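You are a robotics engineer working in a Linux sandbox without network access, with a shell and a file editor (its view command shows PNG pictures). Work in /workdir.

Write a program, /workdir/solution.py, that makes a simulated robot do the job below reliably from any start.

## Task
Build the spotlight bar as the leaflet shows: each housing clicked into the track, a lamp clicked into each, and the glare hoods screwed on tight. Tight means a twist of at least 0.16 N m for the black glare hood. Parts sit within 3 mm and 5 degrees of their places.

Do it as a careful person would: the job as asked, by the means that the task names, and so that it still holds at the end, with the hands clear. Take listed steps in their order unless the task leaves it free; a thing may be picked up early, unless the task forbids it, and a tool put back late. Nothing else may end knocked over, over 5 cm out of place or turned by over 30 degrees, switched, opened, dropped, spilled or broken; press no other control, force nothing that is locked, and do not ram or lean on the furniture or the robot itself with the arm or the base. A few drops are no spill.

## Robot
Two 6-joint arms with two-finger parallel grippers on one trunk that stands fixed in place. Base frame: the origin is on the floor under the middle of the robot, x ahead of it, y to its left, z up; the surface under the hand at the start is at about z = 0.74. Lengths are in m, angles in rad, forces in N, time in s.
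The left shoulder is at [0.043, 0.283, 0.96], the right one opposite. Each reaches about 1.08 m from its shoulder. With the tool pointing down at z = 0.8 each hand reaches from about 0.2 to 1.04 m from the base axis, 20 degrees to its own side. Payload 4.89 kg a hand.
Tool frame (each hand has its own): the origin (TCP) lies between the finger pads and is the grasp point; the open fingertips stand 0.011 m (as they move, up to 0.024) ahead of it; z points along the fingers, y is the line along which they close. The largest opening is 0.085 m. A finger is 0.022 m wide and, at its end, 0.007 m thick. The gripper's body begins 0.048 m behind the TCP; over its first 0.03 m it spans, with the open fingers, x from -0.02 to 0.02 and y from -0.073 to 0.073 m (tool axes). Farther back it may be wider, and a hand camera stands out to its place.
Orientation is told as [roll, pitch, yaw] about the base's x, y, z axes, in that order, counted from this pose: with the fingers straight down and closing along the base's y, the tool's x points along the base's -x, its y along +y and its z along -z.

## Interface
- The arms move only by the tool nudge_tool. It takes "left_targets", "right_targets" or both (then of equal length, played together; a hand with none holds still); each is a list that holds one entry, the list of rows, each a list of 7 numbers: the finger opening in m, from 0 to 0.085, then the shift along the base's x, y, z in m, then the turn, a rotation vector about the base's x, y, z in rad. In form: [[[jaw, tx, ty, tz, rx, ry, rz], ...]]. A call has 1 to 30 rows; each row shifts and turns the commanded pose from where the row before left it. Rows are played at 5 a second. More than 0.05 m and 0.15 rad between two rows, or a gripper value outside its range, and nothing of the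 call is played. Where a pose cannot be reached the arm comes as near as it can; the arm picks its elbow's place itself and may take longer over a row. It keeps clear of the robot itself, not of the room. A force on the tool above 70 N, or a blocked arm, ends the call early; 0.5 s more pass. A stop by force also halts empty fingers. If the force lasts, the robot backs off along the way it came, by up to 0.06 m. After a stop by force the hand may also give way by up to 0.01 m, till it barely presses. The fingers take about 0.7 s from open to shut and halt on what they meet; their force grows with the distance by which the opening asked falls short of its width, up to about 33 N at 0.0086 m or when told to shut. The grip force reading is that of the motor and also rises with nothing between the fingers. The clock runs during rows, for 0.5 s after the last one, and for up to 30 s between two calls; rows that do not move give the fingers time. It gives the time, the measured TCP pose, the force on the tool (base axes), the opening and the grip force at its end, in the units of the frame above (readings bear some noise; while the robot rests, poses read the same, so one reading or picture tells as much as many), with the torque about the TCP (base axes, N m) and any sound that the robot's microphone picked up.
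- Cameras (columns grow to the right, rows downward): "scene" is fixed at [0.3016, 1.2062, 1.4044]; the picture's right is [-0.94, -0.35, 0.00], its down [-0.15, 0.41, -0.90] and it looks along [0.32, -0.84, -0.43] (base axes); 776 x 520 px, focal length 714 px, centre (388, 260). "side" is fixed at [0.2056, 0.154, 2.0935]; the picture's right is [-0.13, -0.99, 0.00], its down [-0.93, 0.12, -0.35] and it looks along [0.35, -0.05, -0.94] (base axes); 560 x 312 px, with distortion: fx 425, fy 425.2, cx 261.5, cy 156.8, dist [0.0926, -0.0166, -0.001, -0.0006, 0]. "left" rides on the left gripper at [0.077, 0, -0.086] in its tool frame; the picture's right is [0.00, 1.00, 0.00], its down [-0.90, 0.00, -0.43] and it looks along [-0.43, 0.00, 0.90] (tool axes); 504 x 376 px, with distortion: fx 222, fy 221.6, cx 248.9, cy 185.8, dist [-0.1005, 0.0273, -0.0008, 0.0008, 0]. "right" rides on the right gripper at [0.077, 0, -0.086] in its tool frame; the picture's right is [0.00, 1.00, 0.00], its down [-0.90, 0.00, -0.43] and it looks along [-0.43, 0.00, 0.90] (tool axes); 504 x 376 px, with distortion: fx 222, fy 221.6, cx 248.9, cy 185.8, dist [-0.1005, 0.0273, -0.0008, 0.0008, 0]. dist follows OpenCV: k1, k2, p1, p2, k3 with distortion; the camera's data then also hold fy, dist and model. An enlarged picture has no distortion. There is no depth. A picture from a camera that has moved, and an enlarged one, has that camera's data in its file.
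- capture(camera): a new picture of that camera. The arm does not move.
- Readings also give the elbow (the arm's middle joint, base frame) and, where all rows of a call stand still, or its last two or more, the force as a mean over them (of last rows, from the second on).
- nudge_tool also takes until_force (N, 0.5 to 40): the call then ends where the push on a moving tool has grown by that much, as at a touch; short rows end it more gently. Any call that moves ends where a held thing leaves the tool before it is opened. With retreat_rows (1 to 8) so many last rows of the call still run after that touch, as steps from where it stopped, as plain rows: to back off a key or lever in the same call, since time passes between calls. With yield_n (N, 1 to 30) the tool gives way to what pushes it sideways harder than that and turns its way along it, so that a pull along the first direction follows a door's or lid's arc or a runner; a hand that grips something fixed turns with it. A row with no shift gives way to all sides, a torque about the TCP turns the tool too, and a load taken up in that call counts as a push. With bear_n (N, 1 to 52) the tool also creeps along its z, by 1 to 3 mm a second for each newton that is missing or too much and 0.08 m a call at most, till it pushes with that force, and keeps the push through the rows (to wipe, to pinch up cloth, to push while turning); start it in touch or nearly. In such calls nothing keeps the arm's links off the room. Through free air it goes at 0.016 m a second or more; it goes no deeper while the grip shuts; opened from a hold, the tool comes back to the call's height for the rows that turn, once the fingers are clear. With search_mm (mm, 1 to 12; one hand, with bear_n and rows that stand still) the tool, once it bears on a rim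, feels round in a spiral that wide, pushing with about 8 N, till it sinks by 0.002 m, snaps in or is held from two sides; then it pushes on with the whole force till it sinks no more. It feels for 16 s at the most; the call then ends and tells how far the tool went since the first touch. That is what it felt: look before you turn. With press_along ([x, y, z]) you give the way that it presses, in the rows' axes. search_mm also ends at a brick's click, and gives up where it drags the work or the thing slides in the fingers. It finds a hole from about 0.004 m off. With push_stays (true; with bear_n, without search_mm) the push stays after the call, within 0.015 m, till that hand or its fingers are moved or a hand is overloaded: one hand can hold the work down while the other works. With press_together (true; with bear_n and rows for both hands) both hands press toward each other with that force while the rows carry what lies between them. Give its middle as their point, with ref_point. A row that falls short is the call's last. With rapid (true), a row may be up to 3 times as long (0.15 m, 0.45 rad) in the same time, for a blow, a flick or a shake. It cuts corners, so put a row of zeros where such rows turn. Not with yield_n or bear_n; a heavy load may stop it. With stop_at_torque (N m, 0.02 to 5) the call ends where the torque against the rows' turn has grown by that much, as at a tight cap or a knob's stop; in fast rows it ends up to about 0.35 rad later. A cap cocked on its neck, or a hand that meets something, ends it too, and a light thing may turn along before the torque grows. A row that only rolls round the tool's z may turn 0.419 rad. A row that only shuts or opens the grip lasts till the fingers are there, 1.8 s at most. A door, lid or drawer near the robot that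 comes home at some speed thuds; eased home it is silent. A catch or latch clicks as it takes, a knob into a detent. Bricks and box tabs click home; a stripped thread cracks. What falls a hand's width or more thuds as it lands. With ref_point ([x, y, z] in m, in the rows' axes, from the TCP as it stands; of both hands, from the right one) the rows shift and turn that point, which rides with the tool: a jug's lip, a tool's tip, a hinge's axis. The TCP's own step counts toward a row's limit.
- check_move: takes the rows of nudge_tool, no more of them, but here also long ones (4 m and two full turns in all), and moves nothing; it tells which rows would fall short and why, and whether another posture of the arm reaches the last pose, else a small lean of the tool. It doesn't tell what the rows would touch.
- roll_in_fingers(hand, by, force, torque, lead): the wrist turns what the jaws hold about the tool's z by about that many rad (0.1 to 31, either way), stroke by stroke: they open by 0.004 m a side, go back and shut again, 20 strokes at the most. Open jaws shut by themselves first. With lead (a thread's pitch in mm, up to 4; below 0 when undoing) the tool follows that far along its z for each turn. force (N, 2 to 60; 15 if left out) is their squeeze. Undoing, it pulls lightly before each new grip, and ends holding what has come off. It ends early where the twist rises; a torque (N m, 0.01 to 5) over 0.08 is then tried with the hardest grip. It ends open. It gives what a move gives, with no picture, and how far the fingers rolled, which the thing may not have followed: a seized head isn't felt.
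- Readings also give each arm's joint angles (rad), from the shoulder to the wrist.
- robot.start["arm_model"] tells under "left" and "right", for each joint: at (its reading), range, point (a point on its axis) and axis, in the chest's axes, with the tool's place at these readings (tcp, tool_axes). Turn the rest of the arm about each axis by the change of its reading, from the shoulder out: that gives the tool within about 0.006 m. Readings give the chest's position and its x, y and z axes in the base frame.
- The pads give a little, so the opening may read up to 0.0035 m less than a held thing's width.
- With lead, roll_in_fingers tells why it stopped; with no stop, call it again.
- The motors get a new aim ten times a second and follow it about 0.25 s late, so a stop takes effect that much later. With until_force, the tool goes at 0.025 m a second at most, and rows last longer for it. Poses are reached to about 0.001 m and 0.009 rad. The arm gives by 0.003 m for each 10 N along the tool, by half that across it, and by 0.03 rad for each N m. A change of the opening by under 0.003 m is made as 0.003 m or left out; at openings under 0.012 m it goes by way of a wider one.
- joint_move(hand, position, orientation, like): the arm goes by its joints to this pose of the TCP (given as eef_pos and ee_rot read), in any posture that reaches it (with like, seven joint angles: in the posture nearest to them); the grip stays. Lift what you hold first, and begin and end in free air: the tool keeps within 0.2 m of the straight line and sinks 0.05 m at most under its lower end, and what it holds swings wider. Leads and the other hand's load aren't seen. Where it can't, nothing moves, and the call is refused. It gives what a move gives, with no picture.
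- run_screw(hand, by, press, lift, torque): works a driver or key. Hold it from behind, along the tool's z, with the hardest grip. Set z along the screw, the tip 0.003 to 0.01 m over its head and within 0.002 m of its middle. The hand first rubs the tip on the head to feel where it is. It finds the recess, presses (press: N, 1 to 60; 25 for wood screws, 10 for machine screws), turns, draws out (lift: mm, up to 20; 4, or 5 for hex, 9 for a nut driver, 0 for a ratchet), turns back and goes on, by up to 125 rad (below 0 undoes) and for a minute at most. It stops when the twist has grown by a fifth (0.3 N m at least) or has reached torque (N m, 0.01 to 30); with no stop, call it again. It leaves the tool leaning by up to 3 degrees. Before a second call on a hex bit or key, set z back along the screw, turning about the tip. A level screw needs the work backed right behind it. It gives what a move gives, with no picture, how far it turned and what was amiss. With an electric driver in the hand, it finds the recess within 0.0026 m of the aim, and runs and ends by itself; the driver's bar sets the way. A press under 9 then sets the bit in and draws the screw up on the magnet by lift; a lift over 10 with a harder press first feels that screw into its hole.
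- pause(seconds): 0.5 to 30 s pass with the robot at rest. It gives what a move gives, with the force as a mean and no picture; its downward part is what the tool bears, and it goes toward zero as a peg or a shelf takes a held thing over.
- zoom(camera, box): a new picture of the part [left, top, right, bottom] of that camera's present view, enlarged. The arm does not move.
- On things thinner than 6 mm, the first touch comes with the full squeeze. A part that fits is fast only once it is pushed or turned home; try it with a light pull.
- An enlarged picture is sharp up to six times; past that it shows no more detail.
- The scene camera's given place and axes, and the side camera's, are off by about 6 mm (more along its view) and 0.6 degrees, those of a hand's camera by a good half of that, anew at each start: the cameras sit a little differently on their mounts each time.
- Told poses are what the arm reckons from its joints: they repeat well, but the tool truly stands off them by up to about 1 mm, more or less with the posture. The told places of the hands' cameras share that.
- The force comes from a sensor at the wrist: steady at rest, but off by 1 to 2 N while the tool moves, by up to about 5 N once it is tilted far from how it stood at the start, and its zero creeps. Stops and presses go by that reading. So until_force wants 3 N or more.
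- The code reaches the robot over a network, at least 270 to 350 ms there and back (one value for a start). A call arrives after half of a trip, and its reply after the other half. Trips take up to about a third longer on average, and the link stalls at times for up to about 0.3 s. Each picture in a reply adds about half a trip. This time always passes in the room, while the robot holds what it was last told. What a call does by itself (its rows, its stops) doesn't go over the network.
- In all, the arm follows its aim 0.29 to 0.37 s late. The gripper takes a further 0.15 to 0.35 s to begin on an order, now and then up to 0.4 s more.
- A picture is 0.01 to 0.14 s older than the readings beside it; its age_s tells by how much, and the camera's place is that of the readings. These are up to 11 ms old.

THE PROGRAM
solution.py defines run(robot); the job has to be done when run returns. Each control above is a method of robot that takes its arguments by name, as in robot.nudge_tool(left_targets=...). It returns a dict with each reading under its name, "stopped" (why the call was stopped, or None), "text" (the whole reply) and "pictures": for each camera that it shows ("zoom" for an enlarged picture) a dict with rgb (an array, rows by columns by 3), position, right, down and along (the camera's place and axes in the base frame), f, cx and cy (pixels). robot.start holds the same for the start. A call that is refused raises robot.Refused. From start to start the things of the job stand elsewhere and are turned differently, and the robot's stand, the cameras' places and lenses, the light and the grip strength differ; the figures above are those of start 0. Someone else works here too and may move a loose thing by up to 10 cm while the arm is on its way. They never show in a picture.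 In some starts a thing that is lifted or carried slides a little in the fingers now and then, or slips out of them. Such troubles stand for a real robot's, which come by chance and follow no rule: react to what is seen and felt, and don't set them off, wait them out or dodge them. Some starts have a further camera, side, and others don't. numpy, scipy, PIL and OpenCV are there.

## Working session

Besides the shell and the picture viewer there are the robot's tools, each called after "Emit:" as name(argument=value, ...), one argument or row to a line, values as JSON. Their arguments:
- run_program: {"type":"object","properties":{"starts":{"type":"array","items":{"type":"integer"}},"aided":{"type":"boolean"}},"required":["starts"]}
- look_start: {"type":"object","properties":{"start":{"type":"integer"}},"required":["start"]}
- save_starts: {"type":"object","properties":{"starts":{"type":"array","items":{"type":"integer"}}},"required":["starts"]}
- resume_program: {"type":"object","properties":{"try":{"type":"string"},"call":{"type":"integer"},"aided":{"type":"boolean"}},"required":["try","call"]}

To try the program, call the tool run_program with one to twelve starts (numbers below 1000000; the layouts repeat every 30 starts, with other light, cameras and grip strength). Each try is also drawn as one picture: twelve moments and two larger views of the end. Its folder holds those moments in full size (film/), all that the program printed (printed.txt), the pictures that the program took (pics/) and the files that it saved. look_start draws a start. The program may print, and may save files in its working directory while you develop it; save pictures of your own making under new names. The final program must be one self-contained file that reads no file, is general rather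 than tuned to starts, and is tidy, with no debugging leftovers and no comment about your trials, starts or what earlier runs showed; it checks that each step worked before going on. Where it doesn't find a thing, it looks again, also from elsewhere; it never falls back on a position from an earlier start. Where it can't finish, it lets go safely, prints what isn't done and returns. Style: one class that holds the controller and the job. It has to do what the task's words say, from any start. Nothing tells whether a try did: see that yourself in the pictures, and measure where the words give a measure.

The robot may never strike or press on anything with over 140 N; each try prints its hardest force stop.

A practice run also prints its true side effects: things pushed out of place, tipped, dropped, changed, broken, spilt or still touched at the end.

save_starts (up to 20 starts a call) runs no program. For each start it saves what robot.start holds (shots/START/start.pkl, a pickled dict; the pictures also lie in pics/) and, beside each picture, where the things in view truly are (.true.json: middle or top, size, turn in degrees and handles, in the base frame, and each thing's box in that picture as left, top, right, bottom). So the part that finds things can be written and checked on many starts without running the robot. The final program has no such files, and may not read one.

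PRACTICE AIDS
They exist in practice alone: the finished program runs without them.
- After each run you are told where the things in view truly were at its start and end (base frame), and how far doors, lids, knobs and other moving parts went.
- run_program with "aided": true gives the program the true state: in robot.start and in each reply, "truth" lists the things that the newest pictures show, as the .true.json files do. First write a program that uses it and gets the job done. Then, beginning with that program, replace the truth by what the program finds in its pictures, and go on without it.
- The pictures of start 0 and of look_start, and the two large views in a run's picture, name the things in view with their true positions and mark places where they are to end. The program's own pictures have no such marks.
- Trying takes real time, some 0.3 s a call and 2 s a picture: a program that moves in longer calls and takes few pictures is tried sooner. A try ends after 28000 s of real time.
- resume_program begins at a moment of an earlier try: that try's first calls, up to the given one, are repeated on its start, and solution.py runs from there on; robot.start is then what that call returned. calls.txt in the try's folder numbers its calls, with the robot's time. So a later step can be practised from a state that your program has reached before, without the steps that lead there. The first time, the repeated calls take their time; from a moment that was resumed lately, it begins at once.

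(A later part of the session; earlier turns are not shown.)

```bash
cd /workdir; cat src/g_job.py
```

```text
    # ------------------------------------------------------------------ handling a part

    def go(self, hand, goal):
        if not self.travel(hand, goal):
            raise Trouble("the arm didn't get there")

    def settle(self, hand, goal, tip=np.zeros(3)):
        """Brings the tool to a pose, with care for where this point of it comes to stand."""
        if not self.slide(hand, goal, until_force=8):
            raise Trouble("the hand met something")
        for _ in range(2):
            off = carry(goal, tip) - carry(self.tool(hand), tip)
            if np.linalg.norm(off[:2]) > 0.0007:
                self.slide(hand, shifted(self.tool(hand), 0.8 * off))

    def lower(self, hand, by, force):
        """Goes straight down until it touches; tells whether it did."""
        self.slide(hand, shifted(self.tool(hand), -Z * by), 0.004, until_force=force)
        return bool(self.now["stopped"])

    def shut_on(self, hand, thing):
        self.set_jaw(hand, 2 * thing.shape.radius - 0.011)
        if not self.is_holding(hand, thing):
            raise Trouble(f"the fingers didn't get the {thing.kind}")

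    def check_neighbours(self, view):
        """Makes sure that the loose things in plain view are still where they were."""
        for thing in self.loose(*STEPS):
            if np.linalg.norm(centre(thing) - view.tool[:3, 3]) < 0.22:
                match = self.match(thing, view, 0.001, self.things)
                if match and len(match.good) > 40 and self.best_views(thing, [view]) and self.sight(thing, view) < 0.5:
                    raise Trouble(f"a {thing.kind} isn't where it was")

    def ribs(self, hood, view):
        """How plainly a view shows the ribs that run round a hood's threaded end."""
        to_camera = inverse(self.camera(view)) @ hood.pose
        eye = inverse(to_camera)[:3, 3]
        angles = np.arctan2(eye[1], eye[0]) + np.linspace(-0.9, 0.9, 180)
        ring = hood.shape.radius * np.c_[np.cos(angles), np.sin(angles), 0 * angles]
        grid = self.pixels(view, carry(to_camera, ring + np.linspace(0.009, 0.019, 21)[:, None, None] * Z))
        shades = cv2.remap(np.log(view.image.mean(2) + 5), *np.float32(grid).transpose(2, 0, 1), cv2.INTER_LINEAR).mean(0)
        shades = np.clip(shades - ndimage.median_filter(shades, 35), -0.05, 0.05)
        return abs(np.mean(shades * np.hanning(180) * np.exp(1j * RIBS * angles)))

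    def find_threaded_end(self, hand, hood):
        """Finds out by its ribs which way a hood points; tells whether that is as it was thought."""
        view, options = self.look(hand, centre(hood), 0.05), []
        up = hood.pose[2, :3]
        turns = [up * np.pi / 2 * quarters for quarters in range(4)] if abs(up[2]) < 0.3 else [0 * X, np.pi * X]
        for probe in [Thing("hood", tipped(hood, vector)) for vector in turns]:
            share = self.fit([probe], [view], self.resting_slack(probe, 0.006), (8, 5, 3, 2, 1), self.others(hood))
            options.append((-share - 200 * self.ribs(probe, view) - 0.3 * (not options), probe.pose))
        start, hood.pose = hood.pose, self.cheapest(options)[1]
        return start[:3, 2] @ hood.pose[:3, 2] > 0.7

    def pick(self, thing, hand, lean, pose, opening):
        """Takes a thing up; tells whether it did, which it doesn't if a close look calls for another grip."""
        self.attempt, self.jaw[hand], self.sounds = (hand, pose), opening, ""
        self.make_way(hand)
        for _ in range(3):
            self.go(hand, shifted(pose, Z * HOVER))
            view, planned = self.look(hand), pose
            in_doubt = thing.kind == "hood" and ("hood" in self.slipped or thing.pose[2, 2] < 0.9) and thing.troubles < 2
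            if in_doubt and not self.find_threaded_end(hand, thing):
                thing.troubles += 1
                return False
            if self.sight(thing, view) < LIKELY:
                self.forget(thing)
                raise Trouble(f"the {thing.kind} isn't where it was")
            pose = min(self.grips(thing, lean), key=lambda option: angle_between(option, planned), default=None)
            if pose is None or np.linalg.norm(pose[:3, 3] - planned[:3, 3]) < 0.006:
                break
        self.check_neighbours(view)
        if pose is None or not self.has_room(hand, pose, [thing]):
            self.failed.append(self.attempt)
            return False
        self.settle(hand, shifted(pose, Z * 0.05))
        if self.lower(hand, self.tool(hand)[2, 3] - pose[2, 3], 5):
            raise Trouble(f"the fingers met something on their way to the {thing.kind}")
        self.shut_on(hand, thing)
        thing.in_hand = inverse(self.tool(hand)) @ thing.pose
        thing.in_hand[1, 3] -= carry(thing.in_hand, Z * thing.shape.grip)[1]
        self.things.remove(thing)
        self.held[hand] = thing
        thing.troubles = 0
        if not self.rise(hand, HOVER):
            raise Trouble(f"the {thing.kind} didn't come up")
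        return True

    def measure_load(self, hand, view, hiding=()):
        """Finds how the part sits in the fingers now; it is taken to have slid only if the picture says so."""
        thing, axes = self.held[hand], view.tool[:3, :3]
        expected, axis = view.tool @ thing.in_hand, axes @ thing.in_hand[:3, 2]
        probe = Thing(thing.kind, expected)
        probe.in_hand, probe.shape = thing.in_hand, HELD_SHAPES[thing.kind]
        pivot, best = carry(expected, Z * thing.shape.grip), (0.0, expected)
        guesses = [(0.001, 0.006, 0, 0, 0.06)] + [(0.004, 0.05, sag, swing, 0.03 * (swing == 0)) for swing in
                                                  (0, -0.25, 0.25, -0.55, 0.55) for sag in (0.002, 0.01, 0.019)]
        for slip, tilt, sag, swing, bonus in guesses:
            spin, slack = turn(axes[:, 1] * swing), np.zeros((6, 6))
            probe.pose = frame(pivot - spin @ pivot + sag * axes[:, 2], spin) @ expected
            slack[:3, :3] = axes * [slip, 0.0008, slip]
            slack[3:, 3:] = np.transpose([tilt * axes[:, 1], 0.12 * spin @ axis, 0.008 * np.cross(spin @ axis, axes[:, 1])])
            share = self.fit([probe], [view], slack, (10, 7, 4, 2.5, 1.5, 1, 0.7)[2 * (sag == 0):], hiding)
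            best = max(best, (share + bonus, probe.pose), key=lambda entry: entry[0])
            if best[0] > 0.97:
                break
        if best[0] < FOUND:
            raise Trouble(f"the {thing.kind} isn't in the fingers as it was")
        thing.pose, thing.in_hand = best[1], inverse(view.tool) @ best[1]

    def look_at_load(self, hand, also=()):
        """An enlarged picture of the held part's telling edges, and of these places."""
        thing = self.held[hand]
        places = carry(self.tool(hand) @ thing.in_hand, HELD_SHAPES[thing.kind].edges[:, :3])
        return self.look(hand, np.vstack([places, *also]), 0.012)

    def let_go(self, hand):
        """Opens the fingers and takes the hand up and away."""
        thing = self.held[hand]
        thing.pose, thing.in_hand, thing.troubles, self.held[hand] = self.tool(hand) @ thing.in_hand, None, 0, None
        self.set_jaw(hand, 2 * thing.shape.radius + 0.014)
        self.things.append(thing)
        self.rise(hand, HOVER)

    def set_down(self, hand, seats):
        """Sets the held part down at a free spot, if it can be where it is easy to take up again."""
        thing = self.held[hand]
        found = self.best_set_down(hand, thing, thing.in_hand, seats) or self.best_set_down(hand, thing, thing.in_hand, ())
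        if not found:
            raise Trouble(f"there is no place to set the {thing.kind} down")
        self.attempt = hand, found[1]
        self.go(hand, shifted(found[1], Z * HOVER))
        self.lower(hand, HOVER + 0.006, 5)
        self.let_go(hand)
        thing.pose = self.rested(thing.shape, thing.pose)

    def push_free(self, things):
        """Pushes the first of these things that can be pushed to where there is more room round it."""
        thing, push = next(((thing, push) for thing in things if (push := self.best_push(thing))), (None, None))
        if push:
            hand, pose, way = push
            self.attempt, self.jaw[hand] = (hand, pose), SHUT
            self.make_way(hand)
            self.go(hand, shifted(pose, Z * HOVER))
            self.rest(hand)
            if not self.lower(hand, self.tool(hand)[2, 3] - pose[2, 3], 5):
                self.slide(hand, shifted(pose, way), 0.004, until_force=6)
                self.slide(hand, shifted(self.tool(hand), -0.1 * way))
            self.forget(thing)

    # ------------------------------------------------------------------ building a part in

    def sight_bar(self, view, sideways):
        start = self.track.pose
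        reaches = (10, 6, 4, 2.5, 1.5, 1, 0.7) if sideways > 0.003 else (2.5, 1.5, 1, 0.7)
        if self.fit(self.built(), [view], (sideways, 0.0003, 0.001, 4 * sideways), reaches, self.things) < 0.55:
            self.put(self.track, start)
            raise Trouble("the track isn't where it was")

    def aim(self, hand, seat):
        """The tool's pose, nearest to its present one, that holds the part in its seat."""
        thing, tool = self.held[hand], self.tool(hand)
        home = self.home(thing.kind, seat)
        across = (inverse(home) @ tool @ thing.in_hand)[:3, 0]
        spin = np.arctan2(across[1], across[0])
        return spun(home, np.pi * np.round(spin / np.pi) if thing.kind == "housing" else spin) @ inverse(thing.in_hand)

    def height_left(self, hand, seat):
        """How far the held part stands above its home."""
        thing = self.held[hand]
        return (inverse(self.home(thing.kind, seat)) @ self.tool(hand) @ thing.in_hand)[2, 3]

    def is_in(self, hand, seat):
        return self.height_left(hand, seat) < self.held[hand].shape.catch + 0.0027 or self.has_clicked()

    def enter(self, hand, seat):
        """Lines the held part up with its seat and lowers it in, as far as it goes without force."""
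        thing = self.held[hand]
        shape = thing.shape
        mouth = carry(self.home(thing.kind, seat), [(x, 0, shape.entry) for x in (-shape.radius - 0.012, shape.radius + 0.012)])
        for offset in ((0, 0), (0, 0), (0, 1), (0, -1), (1, 0), (-1, 0)):
            self.go(hand, shifted(self.aim(hand, seat), Z * (shape.entry + HOVER)))
            self.measure_load(hand, self.look_at_load(hand))
            self.sight_bar(self.look(hand), 0.006)
            self.sight_bar(self.look(hand, mouth, 0.025), 0.001)
            goal = self.aim(hand, seat)
            if not self.has_room(hand, goal, self.seats[seat]):
                return False
            aside = self.track.pose[:3, :2] @ offset * 0.0015
            self.settle(hand, shifted(goal, Z * (shape.entry + 0.004) + aside), thing.in_hand[:3, 3])
            self.lower(hand, shape.entry + 0.006, 6)
            if not self.is_in(hand, seat) and self.height_left(hand, seat) < shape.entry - 0.001:
                self.lower(hand, self.height_left(hand, seat) + 0.004, 14)
            if self.is_in(hand, seat):
                return True
            self.rise(hand, shape.entry + 0.02 - self.height_left(hand, seat), 0.008)
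        raise Trouble(f"the {thing.kind} doesn't go into its seat")

    def press_home(self, hand):
        """Presses down until a click is heard; tells whether it was."""
        for force in (28, 40):
            if not self.has_clicked():
                self.rest(hand, 7, bear_n=force, press_along=[0, 0, -1])
        return self.has_clicked()

    def build_in(self, hand, seats):
        """Puts the held part into one of these seats; a housing or a lamp is clicked in."""
        thing = self.held[hand]
        if thing.troubles > 1:
            self.set_down(hand, seats)
            return self.get_bearings()
        placing = self.best_placing(hand, thing, thing.in_hand, seats)
        if not placing:
            return self.set_down(hand, seats)
        _, pose, seat = placing
        self.attempt = hand, pose
        self.make_way(hand)
        self.go(hand, shifted(pose, Z * (thing.shape.entry + HOVER)))
        if not self.enter(hand, seat):
            return self.set_down(hand, seats)
        clicked = thing.kind != "hood" and self.press_home(hand)
        self.let_go(hand)
        self.seats[seat].append(thing)
        thing.pose = self.on_seat(thing.kind, seat)
        if clicked:
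            self.note_fast(seat)

    def note_fast(self, seat):
        thing = self.seats[seat][-1]
        thing.pose = self.home(thing.kind, seat)
        self.fast.add(thing)
        self.sounds = ""

    def come_over(self, hand, pose, opening):
        """Brings the empty hand over a pose at the bar and sights the bar; returns the pose as it now asks it."""
        local = inverse(self.track.pose) @ pose
        self.attempt, self.jaw[hand] = (hand, pose), opening
        self.make_way(hand)
        self.go(hand, shifted(pose, Z * HOVER))
        self.sight_bar(self.look(hand), 0.006)
        return self.track.pose @ local

    def push_in(self, seat):
        """Pushes a part that lies in its seat home by its rim. If it lies flush and doesn't click
        under the hardest push, it has clicked already."""
        thing, opening = self.seats[seat][-1], 0.028
        rim = thing.pose @ frame(Z * thing.shape.length)
        poses = [(10 * lean, spun(rim, spin) @ frame(rotation=turn(Y * lean) @ turn(Z * np.pi) @ DOWN)
                  @ frame(-Z * fingertip(opening))) for lean in (0, 0.2) for spin in np.arange(12) * np.pi / 6]
        plan = self.cheapest((extra + cost, hand, pose) for hand in HANDS for extra, pose in poses
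                             if (cost := self.stance(hand, pose, opening, self.seats[seat])) is not None)
        if not plan:
            raise Trouble(f"no hand can push the {thing.kind} in")
        hand, self.sounds = plan[1], ""
        pose = self.come_over(hand, plan[2], opening)
        self.settle(hand, shifted(pose, Z * 0.02))
        touched = self.lower(hand, 0.026, 5)
        flush = self.tool(hand)[2, 3] < pose[2, 3] + 0.001
        is_home = touched and (self.press_home(hand) or flush)
        self.rise(hand, HOVER)
        if not is_home:
            self.seats[seat].pop()
            raise Trouble(f"the {thing.kind} doesn't click in")
        self.note_fast(seat)

    # ------------------------------------------------------------------ screwing a hood on

    def swing(self, hand, seat):
        """The widest arc through which the hand can turn a hood clockwise, and the tool's pose at its start."""
        options, step = [], 2 * np.pi / 21
        for _, lean in LEANS[0]:
            poses = [spun(self.home("hood", seat), -step * i) @ self.grip(PARTS["hood"], lean) for i in range(21)]
            costs = 2 * [self.stance(hand, pose, HOOD_OPEN, self.seats[seat]) for pose in poses]
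            for first, pose in enumerate(poses):
                run = list(itertools.takewhile(lambda cost: cost is not None, costs[first:first + 16]))
                if len(run) > 4:
                    options.append((8 * lean - step * len(run) + 0.5 * max(run), step * (len(run) - 1), hand, pose))
            if options and self.cheapest(options)[0] < -2:
                break
        return self.cheapest(options) or (None,)

    def twist(self, hand, axis):
        """The torque on the tool about an upright axis."""
        return self.now[hand + "_torque"][2] + np.cross(self.tool(hand)[:3, 3] - axis, self.force(hand))[2]

    def roll(self, hand, axis, angle, sink=0.0, **options):
        """Turns the tool clockwise about an upright axis while it sinks; tells whether it ran without a stop."""
        count, start = int(np.ceil(abs(angle) / 0.145)), self.tool(hand)
        poses = [frame(axis - Z * sink * share, turn(-Z * angle * share)) @ frame(-axis) @ start
                 for share in np.arange(count + 1) / count]
        return self.play(hand, self.steps(poses + poses[-1:] * min(3, 30 - count)), **options)

    def draw_tight(self, hand, axis, zero):
        """Turns on in small steps until the twist is high enough; tells whether it got so."""
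        twists = [0.0]
        for count in range(10):
            self.roll(hand, axis, 0.05, 0.0003)
            twists.append(self.twist(hand, axis) - zero)
            if twists[-1] > TIGHT and twists[-2] > 0.8 * TIGHT or count > 0 and twists[-1] < 0.06:
                break
        return min(twists[-2:]) > 0.8 * TIGHT

    def tighten(self, seat):
        """Screws the hood that lies on a seat's thread down, stroke by stroke, until it is tight."""
        hood = self.seats[seat][-1]
        plan = self.cheapest(self.swing(hand, seat) for hand in HANDS)
        if not plan:
            raise Trouble("no hand can turn the hood")
        _, arc, hand, start = plan
        start = shifted(self.come_over(hand, start, HOOD_OPEN), Z * 0.002)
        axis, stroke = hood.pose[:3, 3], arc - 0.5
        self.settle(hand, shifted(start, Z * 0.04))
        if self.lower(hand, self.tool(hand)[2, 3] - start[2, 3], 5):
            raise Trouble("the fingers met something on their way to the hood")
        while hood not in self.fast and hood.turned < 2 * THREAD:
            self.settle(hand, start)
            zero = self.twist(hand, axis)
            self.shut_on(hand, hood)
            self.rise(hand, -0.001)
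            tight = not self.roll(hand, axis, stroke, stroke * LEAD, stop_at_torque=0.08) and self.draw_tight(hand, axis, zero)
            rolled = wrap(turn_vector(start[:3, :3] @ self.tool(hand)[:3, :3].T)[2] - arc / 2) + arc / 2
            if tight and hood.turned + rolled < 0.5 * THREAD:
                self.roll(hand, axis, -min(rolled, 4.3), -rolled * LEAD)
                raise Trouble("the hood jams before it is down")
            hood.turned += max(rolled, 0.5)
            self.set_jaw(hand, HOOD_OPEN)
            if tight:
                self.note_fast(seat)
            else:
                self.roll(hand, axis, -min(rolled, 4.3))
        self.rise(hand, HOVER)
        if hood not in self.fast:
            self.seats[seat].pop().turned = 0.0
            raise Trouble("the hood doesn't get tight")

    # ------------------------------------------------------------------ the job

    def next_move(self, kind, seats):
        """Builds one more part of a kind in, or brings one into a better place for that."""
        things = self.loose(kind)
        plans = [(*plan, thing) for thing in things if (plan := self.direct(thing, seats))]
        direct = bool(plans)
        plans = plans or itertools.islice(((*plan, thing) for thing in things if (plan := self.relay(thing, seats))), 1)
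        plan = self.cheapest(plans)
        if not plan:
            places = [*map(centre, things), *(self.home(kind, seat)[:3, 3] for seat in seats if things)]
            near = [thing for thing in self.loose(*STEPS) if thing not in things
                    and any(np.linalg.norm((place - centre(thing))[:2]) < 0.11 for place in places)]
            self.push_free(things + sorted(near, key=self.room_round))
            raise Trouble(f"no {kind} could be taken")
        _, hand, lean, pose, opening, thing = plan
        if self.pick(thing, hand, lean, pose, opening):
            (self.build_in if direct else self.set_down)(hand, seats)

    def next_step(self):
        """Does the next thing that the leaflet asks for; tells whether there was one."""
        for level, kind in enumerate(STEPS):
            for seat, parts in enumerate(self.seats):
                if len(parts) == level + 1 and parts[-1] not in self.fast:
                    (self.tighten if kind == "hood" else self.push_in)(seat)
                    return True
            if seats := self.open_seats(kind):
                if hand := next((hand for hand in HANDS if self.held[hand]), None):
                    self.build_in(hand, seats)
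                else:
                    self.next_move(kind, seats)
                return True
        return False

    def get_clear(self):
        """Takes the hands up from whatever they are at; only a part that is well held comes along."""
        for hand in HANDS:
            if not self.held[hand] and self.now[hand + "_finger_force"] > 5:
                self.set_jaw(hand, min(WIDE, self.width(hand) + 0.014))
            if self.tool(hand)[2, 3] < self.table + 0.19:
                self.rise(hand, HOVER)

    def get_bearings(self):
        """Finds everything; the first time, the cameras are calibrated on the track too."""
        views = self.look_round()
        if not self.bar_known:
            raise Trouble("the track isn't to be seen")
        if todo := [hand for hand in HANDS[::-1] if hand not in self.calibrated]:
            self.calibrated.update(hand for hand in todo if self.calibrate(hand))
            self.take_stock(views)

    def note_trouble(self, trouble):
        print(f"Looking again, since {trouble}.")
        self.failed += [self.attempt] if self.attempt else []
        self.attempt = None
        for load in filter(None, self.held.values()):
            load.troubles += 1

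    def leave(self):
        """Puts down what the hands still hold, takes them clear and prints what isn't done."""
        for hand in HANDS:
            with contextlib.suppress(Trouble, self.robot.Refused):
                if self.held[hand]:
                    self.set_down(hand, ())
            with contextlib.suppress(Trouble, self.robot.Refused):
                if self.held[hand]:
                    self.lower(hand, self.tool(hand)[2, 3] - self.table - 0.02, 5)
                    self.let_go(hand)
                self.get_clear()
                self.travel(hand, PARKED[hand])
        for kind in STEPS:
            if count := 3 - sum(thing.kind == kind for thing in self.fast):
                print(f"Not done: {count} of the 3 {kind}s not {'screwed on' if kind == 'hood' else 'clicked in'}.")

    def work(self):
        setbacks = []
        while setbacks.count(len(self.fast)) < PATIENCE:
            try:
                self.get_clear()
                if not any(self.held.values()):
                    self.get_bearings()
                for _ in range(30):
                    if not self.next_step():
                        return self.leave()
                raise Trouble("the work doesn't get on")
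            except (Trouble, self.robot.Refused) as trouble:
                self.note_trouble(trouble)
                setbacks.append(len(self.fast))
        self.leave()


def run(robot):
    SpotlightBar(robot).work()
```

```bash
cd /workdir; cat src/a_head.py src/b_parts.py
```

```text
"""Builds the spotlight bar: three housings into the track, a lamp into each, three hoods on top."""
import contextlib
import functools
import itertools
from types import SimpleNamespace

import cv2
import numpy as np
from scipy import ndimage, optimize
from scipy.spatial.transform import Rotation

MM = 0.001
HANDS = ("left", "right")
X, Y, Z = np.eye(3)
DOWN = np.diag([-1.0, 1.0, -1.0])


def unit(v):
    v = np.asarray(v, float)
    return v / np.maximum(np.linalg.norm(v, axis=-1, keepdims=True), 1e-12)


def turn(vector):
    return cv2.Rodrigues(np.array(vector, float))[0]


def turn_vector(rotation):
    return Rotation.from_matrix(rotation).as_rotvec()


def frame(place=(0, 0, 0), rotation=np.eye(3)):
    pose = np.eye(4)
    pose[:3, :3], pose[:3, 3] = rotation, place
    return pose


def inverse(pose):
    return frame(-pose[:3, :3].T @ pose[:3, 3], pose[:3, :3].T)


def carry(pose, points):
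    return np.asarray(points) @ pose[:3, :3].T + pose[:3, 3]


def shifted(pose, by):
    return frame(pose[:3, 3] + by, pose[:3, :3])


def straightened(pose):
    """The pose without the rounding errors that its axes have gathered."""
    return frame(pose[:3, 3], Rotation.from_matrix(pose[:3, :3]).as_matrix())


def spun(pose, angle):
    return pose @ frame(rotation=turn(Z * angle))


def angle_between(a, b):
    return np.arccos(np.clip((np.sum(a[:3, :3] * b[:3, :3]) - 1) / 2, -1, 1))


def wrap(angle):
    return (angle + np.pi) % (2 * np.pi) - np.pi


def to_box(points, low, high):
    """Signed distance from points to a box whose corners are given in mm."""
    low, high = np.multiply(low, MM), np.multiply(high, MM)
    q = np.abs(points - (low + high) / 2) - (high - low) / 2
    return np.linalg.norm(np.maximum(q, 0), axis=-1) + np.minimum(q.max(-1), 0)


def to_drum(points, radius, low, high):
    """Signed distance from points to a cylinder round z whose measures are given in mm."""
    out = np.hypot(points[..., 0], points[..., 1]) - radius * MM
    up = np.abs(points[..., 2] - (low + high) / 2 * MM) - (high - low) / 2 * MM
    return np.hypot(np.maximum(out, 0), np.maximum(up, 0)) + np.minimum(np.maximum(out, up), 0)


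# An edge sample is a row of: point, tangent, the normals of its two faces, rounding radius, how
# it shows, tone (+1 where the part is the brighter side, -1 the darker, 0 either) and colour.
# It shows as an outline, or else where the cosine of the view onto its first face is at least so much.
OUTLINE, FACE, HEAD_ON = 0.0, 0.15, 0.6
RED, GREEN, BLUE, COOL = range(4)
CHANNELS = np.float32([[1, 0, 0, -0.9], [0, 1, 0, 0], [0, 0, 1, 1.5]])


def edge_rows(points, tangents, first, second, radius, *traits):
    count = len(points)
    columns = [np.broadcast_to(v, (count, 3)) for v in (points * MM, tangents, first, second)]
    return np.hstack(columns + [np.tile([radius * MM, *traits], (count, 1))])


def straight_edge(a, b, count, first, second, *traits, radius=0.0):
    a, b = np.array(a, float), np.array(b, float)
    points = a + np.outer((np.arange(count) + 1.0) / (count + 1), b - a)
    return edge_rows(points, unit(b - a), first, second, radius, *traits)


def round_edge(radius, z, count, first, second, *traits, middle=(0, 0)):
    """A circle round z; the normals of its faces are given as (outward, upward)."""
    angle = np.arange(count) * 2 * np.pi / count
    out = np.outer(np.cos(angle), X) + np.outer(np.sin(angle), Y)
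    normals = [unit(out * n[0] + Z * n[1]) for n in (first, second)]
    return edge_rows(out * radius + [*middle, z], np.cross(Z, out), *normals, 0.0, *traits)


def barrel_edges(low, high, count, *traits):
    """The sides of a cylinder or cone round z whose ends are given as (radius, z)."""
    edges, half = [], np.pi / 48
    slope = (low[0] - high[0]) / (high[1] - low[1])
    for angle in np.arange(48) * 2 * half:
        first, out, second = (turn(Z * (angle + aside)) @ X for aside in (-half, 0, half))
        edges.append(straight_edge(out * low[0] + Z * low[1], out * high[0] + Z * high[1], count,
                                   unit(first + Z * slope), unit(second + Z * slope), OUTLINE, *traits))
    return edges


def flat_edges(middle, half, counts, *traits):
    """The border of a level rectangle."""
    edges = []
    for (out, along, count), side in itertools.product(((Y, X, counts[0]), (X, Y, counts[1])), (-1, 1)):
        centre = middle + side * out * [*half, 0]
        reach = along * [*half, 0]
        edges.append(straight_edge(centre - reach, centre + reach, count, Z, side * out, FACE, *traits))
    return edges


def box_edges(middle, half, counts, rounding, *traits):
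    edges, half = [], np.array(half, float)
    for i, s, t in itertools.product(range(3), (-1, 1), (-1, 1)):
        along, first, second = np.roll(np.eye(3), -i, axis=0) * [[1], [s], [t]]
        centre = middle + (first + second) * (half - rounding)
        edges.append(straight_edge(centre - along * half, centre + along * half, counts[i], first, second,
                                   OUTLINE, *traits, radius=rounding))
    return edges


# The parts, in mm. Each has its origin in the middle of its underside and its z upward as built.
SEAT_PITCH = 125
HOLE_PITCH = 68
SLOT_FLOOR = 8
RAIL_TOP = 26


def track_edges():
    edges = box_edges(np.array([0, 0, 2.0]), (200, 40, 2), (50, 10, 0), 0.3, 1, BLUE)
    for x in (-SEAT_PITCH, 0, SEAT_PITCH):
        edges += flat_edges(np.array([x, 0, RAIL_TOP]), (35.5, 10.35), (16, 6), -1, GREEN)
        for y in (-5.5, 5.5):
            edges += flat_edges(np.array([x, y, SLOT_FLOOR + 0.2]), (35.5, 1.65), (8, 0), 1, RED)
    for middle in itertools.product((-186, 186), (-28, 28)):
        edges.append(round_edge(2.2, 4, 8, (0, 1), (1, 0), FACE, -1, GREEN, middle=middle))
    return edges


def track_distance(points):
    pitch = SEAT_PITCH * MM
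    in_seat = points - X * pitch * np.clip(np.round(points[..., :1] / pitch), -1, 1)
    rail = np.maximum(to_box(points, (-190, -14.5, 0), (190, 14.5, RAIL_TOP)),
                      -to_box(in_seat, (-35.5, -10.4, SLOT_FLOOR), (35.5, 10.4, 99)))
    return np.minimum(rail, to_box(points, (-200, -40, -9), (200, 40, 4)))


def foot_edges():
    return box_edges(np.array([0, 0, 15.0]), (34.95, 10, 15), (20, 8, 10), 1.3, -1, GREEN)


def housing_edges():
    return (foot_edges() + barrel_edges((22.57, 48), (22.57, 90), 16, 1, BLUE)
            + [round_edge(22.55, 47.5, 40, (1, 0), (1, -1), OUTLINE, 1, BLUE),
               round_edge(18.7, 43.9, 40, (1, -1), (0, -1), OUTLINE, 1, BLUE),
               round_edge(18.55, 104, 40, (1, 1), (0, 1), OUTLINE, 1, BLUE),
               round_edge(16.25, 104, 48, (0, 1), (1, 0), FACE, -1, GREEN)])


def housing_distance(points):
    return np.minimum.reduce([to_box(points, (-35, -10, 0), (35, 10, 30)), to_drum(points, 6, 30, 44),
                              to_drum(points, 22.5, 47.5, 92), to_drum(points, 19, 44, 103.5)])


def lamp_edges():
    return (barrel_edges((8, 1), (8, 12), 4, 1, COOL) + barrel_edges((8, 12), (17.2, 32), 8, 1, COOL)
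            + [round_edge(17.45, 45.5, 48, (0, 1), (1, 0), HEAD_ON, 1, COOL),
               round_edge(17.3, 32, 32, (0, -1), (1, 0), HEAD_ON, 1, COOL),
               round_edge(8, 0.5, 24, (1, 0), (0, -1), OUTLINE, 1, COOL),
               round_edge(4.85, 36, 16, (0, 1), (1, 0), HEAD_ON, -1, BLUE)])


def held_lamp_edges():
    return (barrel_edges((8, 1), (8, 12), 6, 0, BLUE) + barrel_edges((8, 12), (17.2, 32), 10, 0, BLUE)
            + [round_edge(17.45, 45.5, 48, (0, 1), (1, 0), FACE, 0, BLUE),
               round_edge(14.4, 46.5, 32, (0, 1), (1, 0), FACE, 0, BLUE),
               round_edge(4.85, 36, 24, (0, 1), (1, 0), HEAD_ON, 0, RED),
               round_edge(17.45, 32, 48, (1, 0), (0, -1), OUTLINE, 0, BLUE),
               round_edge(8, 1, 48, (1, 0), (0, -1), OUTLINE, 0, BLUE)])


def lamp_distance(points):
    radius = np.interp(points[..., 2] / MM, (12, 32), (8, 17.3))
    return np.maximum(to_drum(points, radius, 0, 46), -to_drum(points, 14.4, 35, 60))


def hood_edges():
    return (barrel_edges((24, 26), (24, 44), 8, -1, GREEN) + barrel_edges((24.5, 6), (24.5, 20), 6, -1, GREEN)
            + [round_edge(24, 44, 56, (1, 0), (0, 1), OUTLINE, -1, GREEN),
               round_edge(24, 0, 56, (1, 0), (0, -1), OUTLINE, -1, GREEN)])


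def held_hood_edges():
    return barrel_edges((24.5, 3), (24.5, 16), 6, -1, GREEN) + hood_edges()[-2:] + [
        round_edge(20.9, 45, 56, (0, 1), (-1, 0), OUTLINE, 0, GREEN)]


def hood_distance(points):
    return to_drum(points, 24, 0, 44.5)


LEAN = frame((0, 0, 5 * MM), turn(Y * np.pi / 6))


def leaflet_edges():
    foot, top = carry(LEAN, [(0, 0, 0), (0, 0, 0.3)]) / MM
    face, _, up = LEAN[:3, :3].T * [[-1], [1], [1]]
    half = 210 * Y
    return ([straight_edge(foot - half, foot + half, 30, face, -up, FACE, 1, BLUE),
             straight_edge(top - half, top + half, 30, face, up, FACE, 1, GREEN)]
            + [straight_edge(foot + s * half, top + s * half, 30, face, s * Y, FACE, 1, BLUE) for s in (-1, 1)])


def leaflet_distance(points):
    return to_box(carry(inverse(LEAN), points), (0, -210, 0), (130, 210, 300))


def block_distance(points):
    return to_box(points, (-100, -30, 0), (100, 30, 34))


def block_edges():
    return flat_edges(np.array([0, 0, 34.0]), (100, 30), (30, 10), -1, RED)


def track_tone(points):
    return np.select([points[..., 2] > 0.02, np.abs(points[..., 1]) < 0.011], [1, -1], 0.3)


def housing_tone(points):
    in_mouth = (points[..., 2] > 0.1) & (np.hypot(points[..., 0], points[..., 1]) < 0.016)
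    return np.select([in_mouth, points[..., 2] < 0.032, points[..., 2] < 0.044], [-1, -1, 0], 1)


def lamp_tone(points):
    return np.select([points[..., 2] < 0.032, points[..., 2] > 0.045, np.hypot(points[..., 0], points[..., 1]) < 0.016],
                     [1, 0.8, 0.4], 0.3)


def leaflet_tone(points):
    return np.where(points[..., 0] < 0.025, 1, np.nan)


def part(edges, distance, tone, middle, span, rests, **measures):
    """A ball of radius `span` round `middle` holds the part. Each of its `rests` is a way to stand or lie:
    its tilt in degrees, the height of its middle and the height at which its outline shows."""
    poses = [frame(Z * height * MM, turn(X * np.radians(tilt))) @ frame(-np.multiply(middle, MM))
             for tilt, height, _ in rests]
    return SimpleNamespace(edges=np.vstack(edges), distance=distance, middle=np.multiply(middle, MM), span=span * MM,
                           tone=tone if callable(tone) else lambda points: np.full(points.shape[:-1], tone),
                           rests=[(pose, rest[2] * MM) for pose, rest in zip(poses, rests)],
                           **{name: value * MM for name, value in measures.items()})


# The fingers take a part by its `radius`, `bite` behind their tips at the height `grip` and keep above `floor`.
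# `home` is its height over the table once it is built in. It meets its seat `entry` above that and slides in
# freely as far as `catch` above it.
PARTS = {
    "track": part(track_edges(), track_distance, track_tone, (0, 0, 13), 206, [(0, 13, 22)]),
    "leaflet": part(leaflet_edges(), leaflet_distance, leaflet_tone, (10, 0, 22), 345, [(0, 22, 22)]),
    "housing": part(housing_edges(), housing_distance, housing_tone, (0, 0, 52), 64,
                    [(90, 22.5, 22), (0, 52, 104), (180, 52, 104)],
                    length=104, radius=22.5, grip=66, bite=14.5, floor=0, home=SLOT_FLOOR, entry=18, catch=1.3),
    "lamp": part(lamp_edges(), lamp_distance, lamp_tone, (0, 0, 23), 30,
                 [(0, 42, 65), (73.5, 14.2, 22), (180, 23.5, 22), (0, 23, 46)],
                 length=46.5, radius=17.4, grip=42.5, bite=8, floor=34.5, home=81, entry=31, catch=1.3),
    "hood": part(hood_edges(), hood_distance, -1.0, (0, 0, 22.5), 34, [(0, 22.5, 22), (90, 24.5, 22)],
                 length=45, radius=24.4, grip=30, bite=13, floor=12, home=100.5, entry=27, catch=4.4),
    "block": part(block_edges(), block_distance, -0.2, (0, 0, 17), 106, [(0, 17, 22)]),
}
STEPS = ("housing", "lamp", "hood")

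# The parts with the edges that show clearly between the fingers.
HELD_SHAPES = {kind: SimpleNamespace(**{**vars(PARTS[kind]), "edges": np.vstack(edges)})
               for kind, edges in zip(STEPS, (foot_edges(), held_lamp_edges(), held_hood_edges()))}

# The hood's thread: its length as an angle, its lead per rad, the twist (N m) to which it is tightened,
# and the number of ribs round it.
THREAD = 18.5
LEAD = 1.5 * MM / (2 * np.pi)
TIGHT = 0.235
RIBS = 36


class Thing:
    """A thing on the table or in a hand."""

    def __init__(self, kind, pose):
        self.kind, self.shape, self.pose, self.in_hand = kind, PARTS[kind], pose, None
        self.troubles, self.turned = 0, 0.0


def centre(thing):
    return carry(thing.pose, thing.shape.middle)


def distance(thing, points):
    return thing.shape.distance(carry(inverse(thing.pose), points))


def tipped(thing, vector):
    """A thing's pose once it is turned about its middle by a vector in its own frame."""
    return thing.pose @ frame(thing.shape.middle, turn(vector)) @ frame(-thing.shape.middle)


@functools.cache
def skin(kind):
    """Points spread over a part's surface, counted from its middle, with their normals and tones."""
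    shape = PARTS[kind]
    span = np.linspace(-shape.span, shape.span, 13)
    points = shape.middle + np.reshape(np.meshgrid(span, span, span), (3, -1)).T @ turn((0.3, 0.5, 0.2))
    points = points[np.abs(shape.distance(points)) < shape.span / 12]
    normals = unit(np.transpose([shape.distance(points + step) - shape.distance(points - step) for step in np.eye(3) * MM]))
    points -= normals * shape.distance(points)[:, None]
    return points - shape.middle, normals, shape.tone(points)


def surface(thing):
    return carry(thing.pose, thing.shape.middle + skin(thing.kind)[0])


# The map of the table on which things are sought.
CELL = 0.003
SURE = 0.83
FOUND = 0.7
LIKELY = 0.6
SPOTS = np.array(sorted(itertools.product(np.arange(-4, 5) * 0.09, repeat=2), key=np.linalg.norm))[:49]
SURVEY = (((0.5, 0.4), (0.5, 0.13), (0.78, 0.13), (0.78, 0.4)),
          ((0.42, 0.5), (0.42, 0.25), (0.5, 0.0), (0.66, 0.05), (0.66, 0.27), (0.8, 0.27), (0.66, 0.52)))
MAP = np.stack(np.meshgrid(np.arange(0.27, 1.14, CELL), np.arange(-0.63, 0.69, CELL), indexing="ij"), -1)

# The gripper, in the tool's frame.
WIDE = 0.085
CAMERA_PLACE = np.array([0.077, 0.0, -0.086])
CAMERA_AXIS = unit([-0.43, 0.0, 0.903])


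def fingertip(opening):
    """How far the fingertips stand ahead of the TCP at this opening."""
    return np.sqrt(0.057 ** 2 - (opening / 2 - 0.006) ** 2) - 0.0327


def gripper_distance(points, opening):
    points = np.stack([points[..., 0], np.abs(points[..., 1]), points[..., 2]], -1)
    half, tip = opening / 2 / MM, fingertip(opening) / MM
    return np.minimum.reduce([to_box(points, (-12, half - 1, tip - 42), (12, half + 15, tip + 1)),
                              to_box(points, (-21, half - 4, tip - 56), (21, half + 35, tip - 35)),
                              to_box(points, (-22, half - 18, -100), (22, 80, tip - 50)),
                              to_box(points, (-24, -45, -200), (24, 45, -45))])


def gripper_balls(opening):
    """Balls (x, y, z, radius) that cover the gripper and its camera."""
    half, tip = opening / 2 / MM, fingertip(opening) / MM
    finger = [(x, half + y, tip + z, r) for x in (-1, 0, 1) for x, y, z, r in (
        (7.5 * x, 3.5, -3.5, 3.5), (5 * x, 7, -11, 6.5), (5 * x, 7, -20, 6.5), (5 * x, 7, -30, 6.5),
        (11 * x, 7, -46, 10), (8 * x, 23, -47, 10))]
    finger += [(0, (half + 80) / 2, tip - 68, 15), (0, 58, -86, 15), (0, 22, -68, 24)]
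    body = [(0, 0, -70, 24), (0, 0, -115, 41), (-42, 0, -100, 24), (55, 0, -115, 12), (84, 0, -98, 22)]
    return np.array(finger + [(x, -y, z, r) for x, y, z, r in finger] + body) * MM
```

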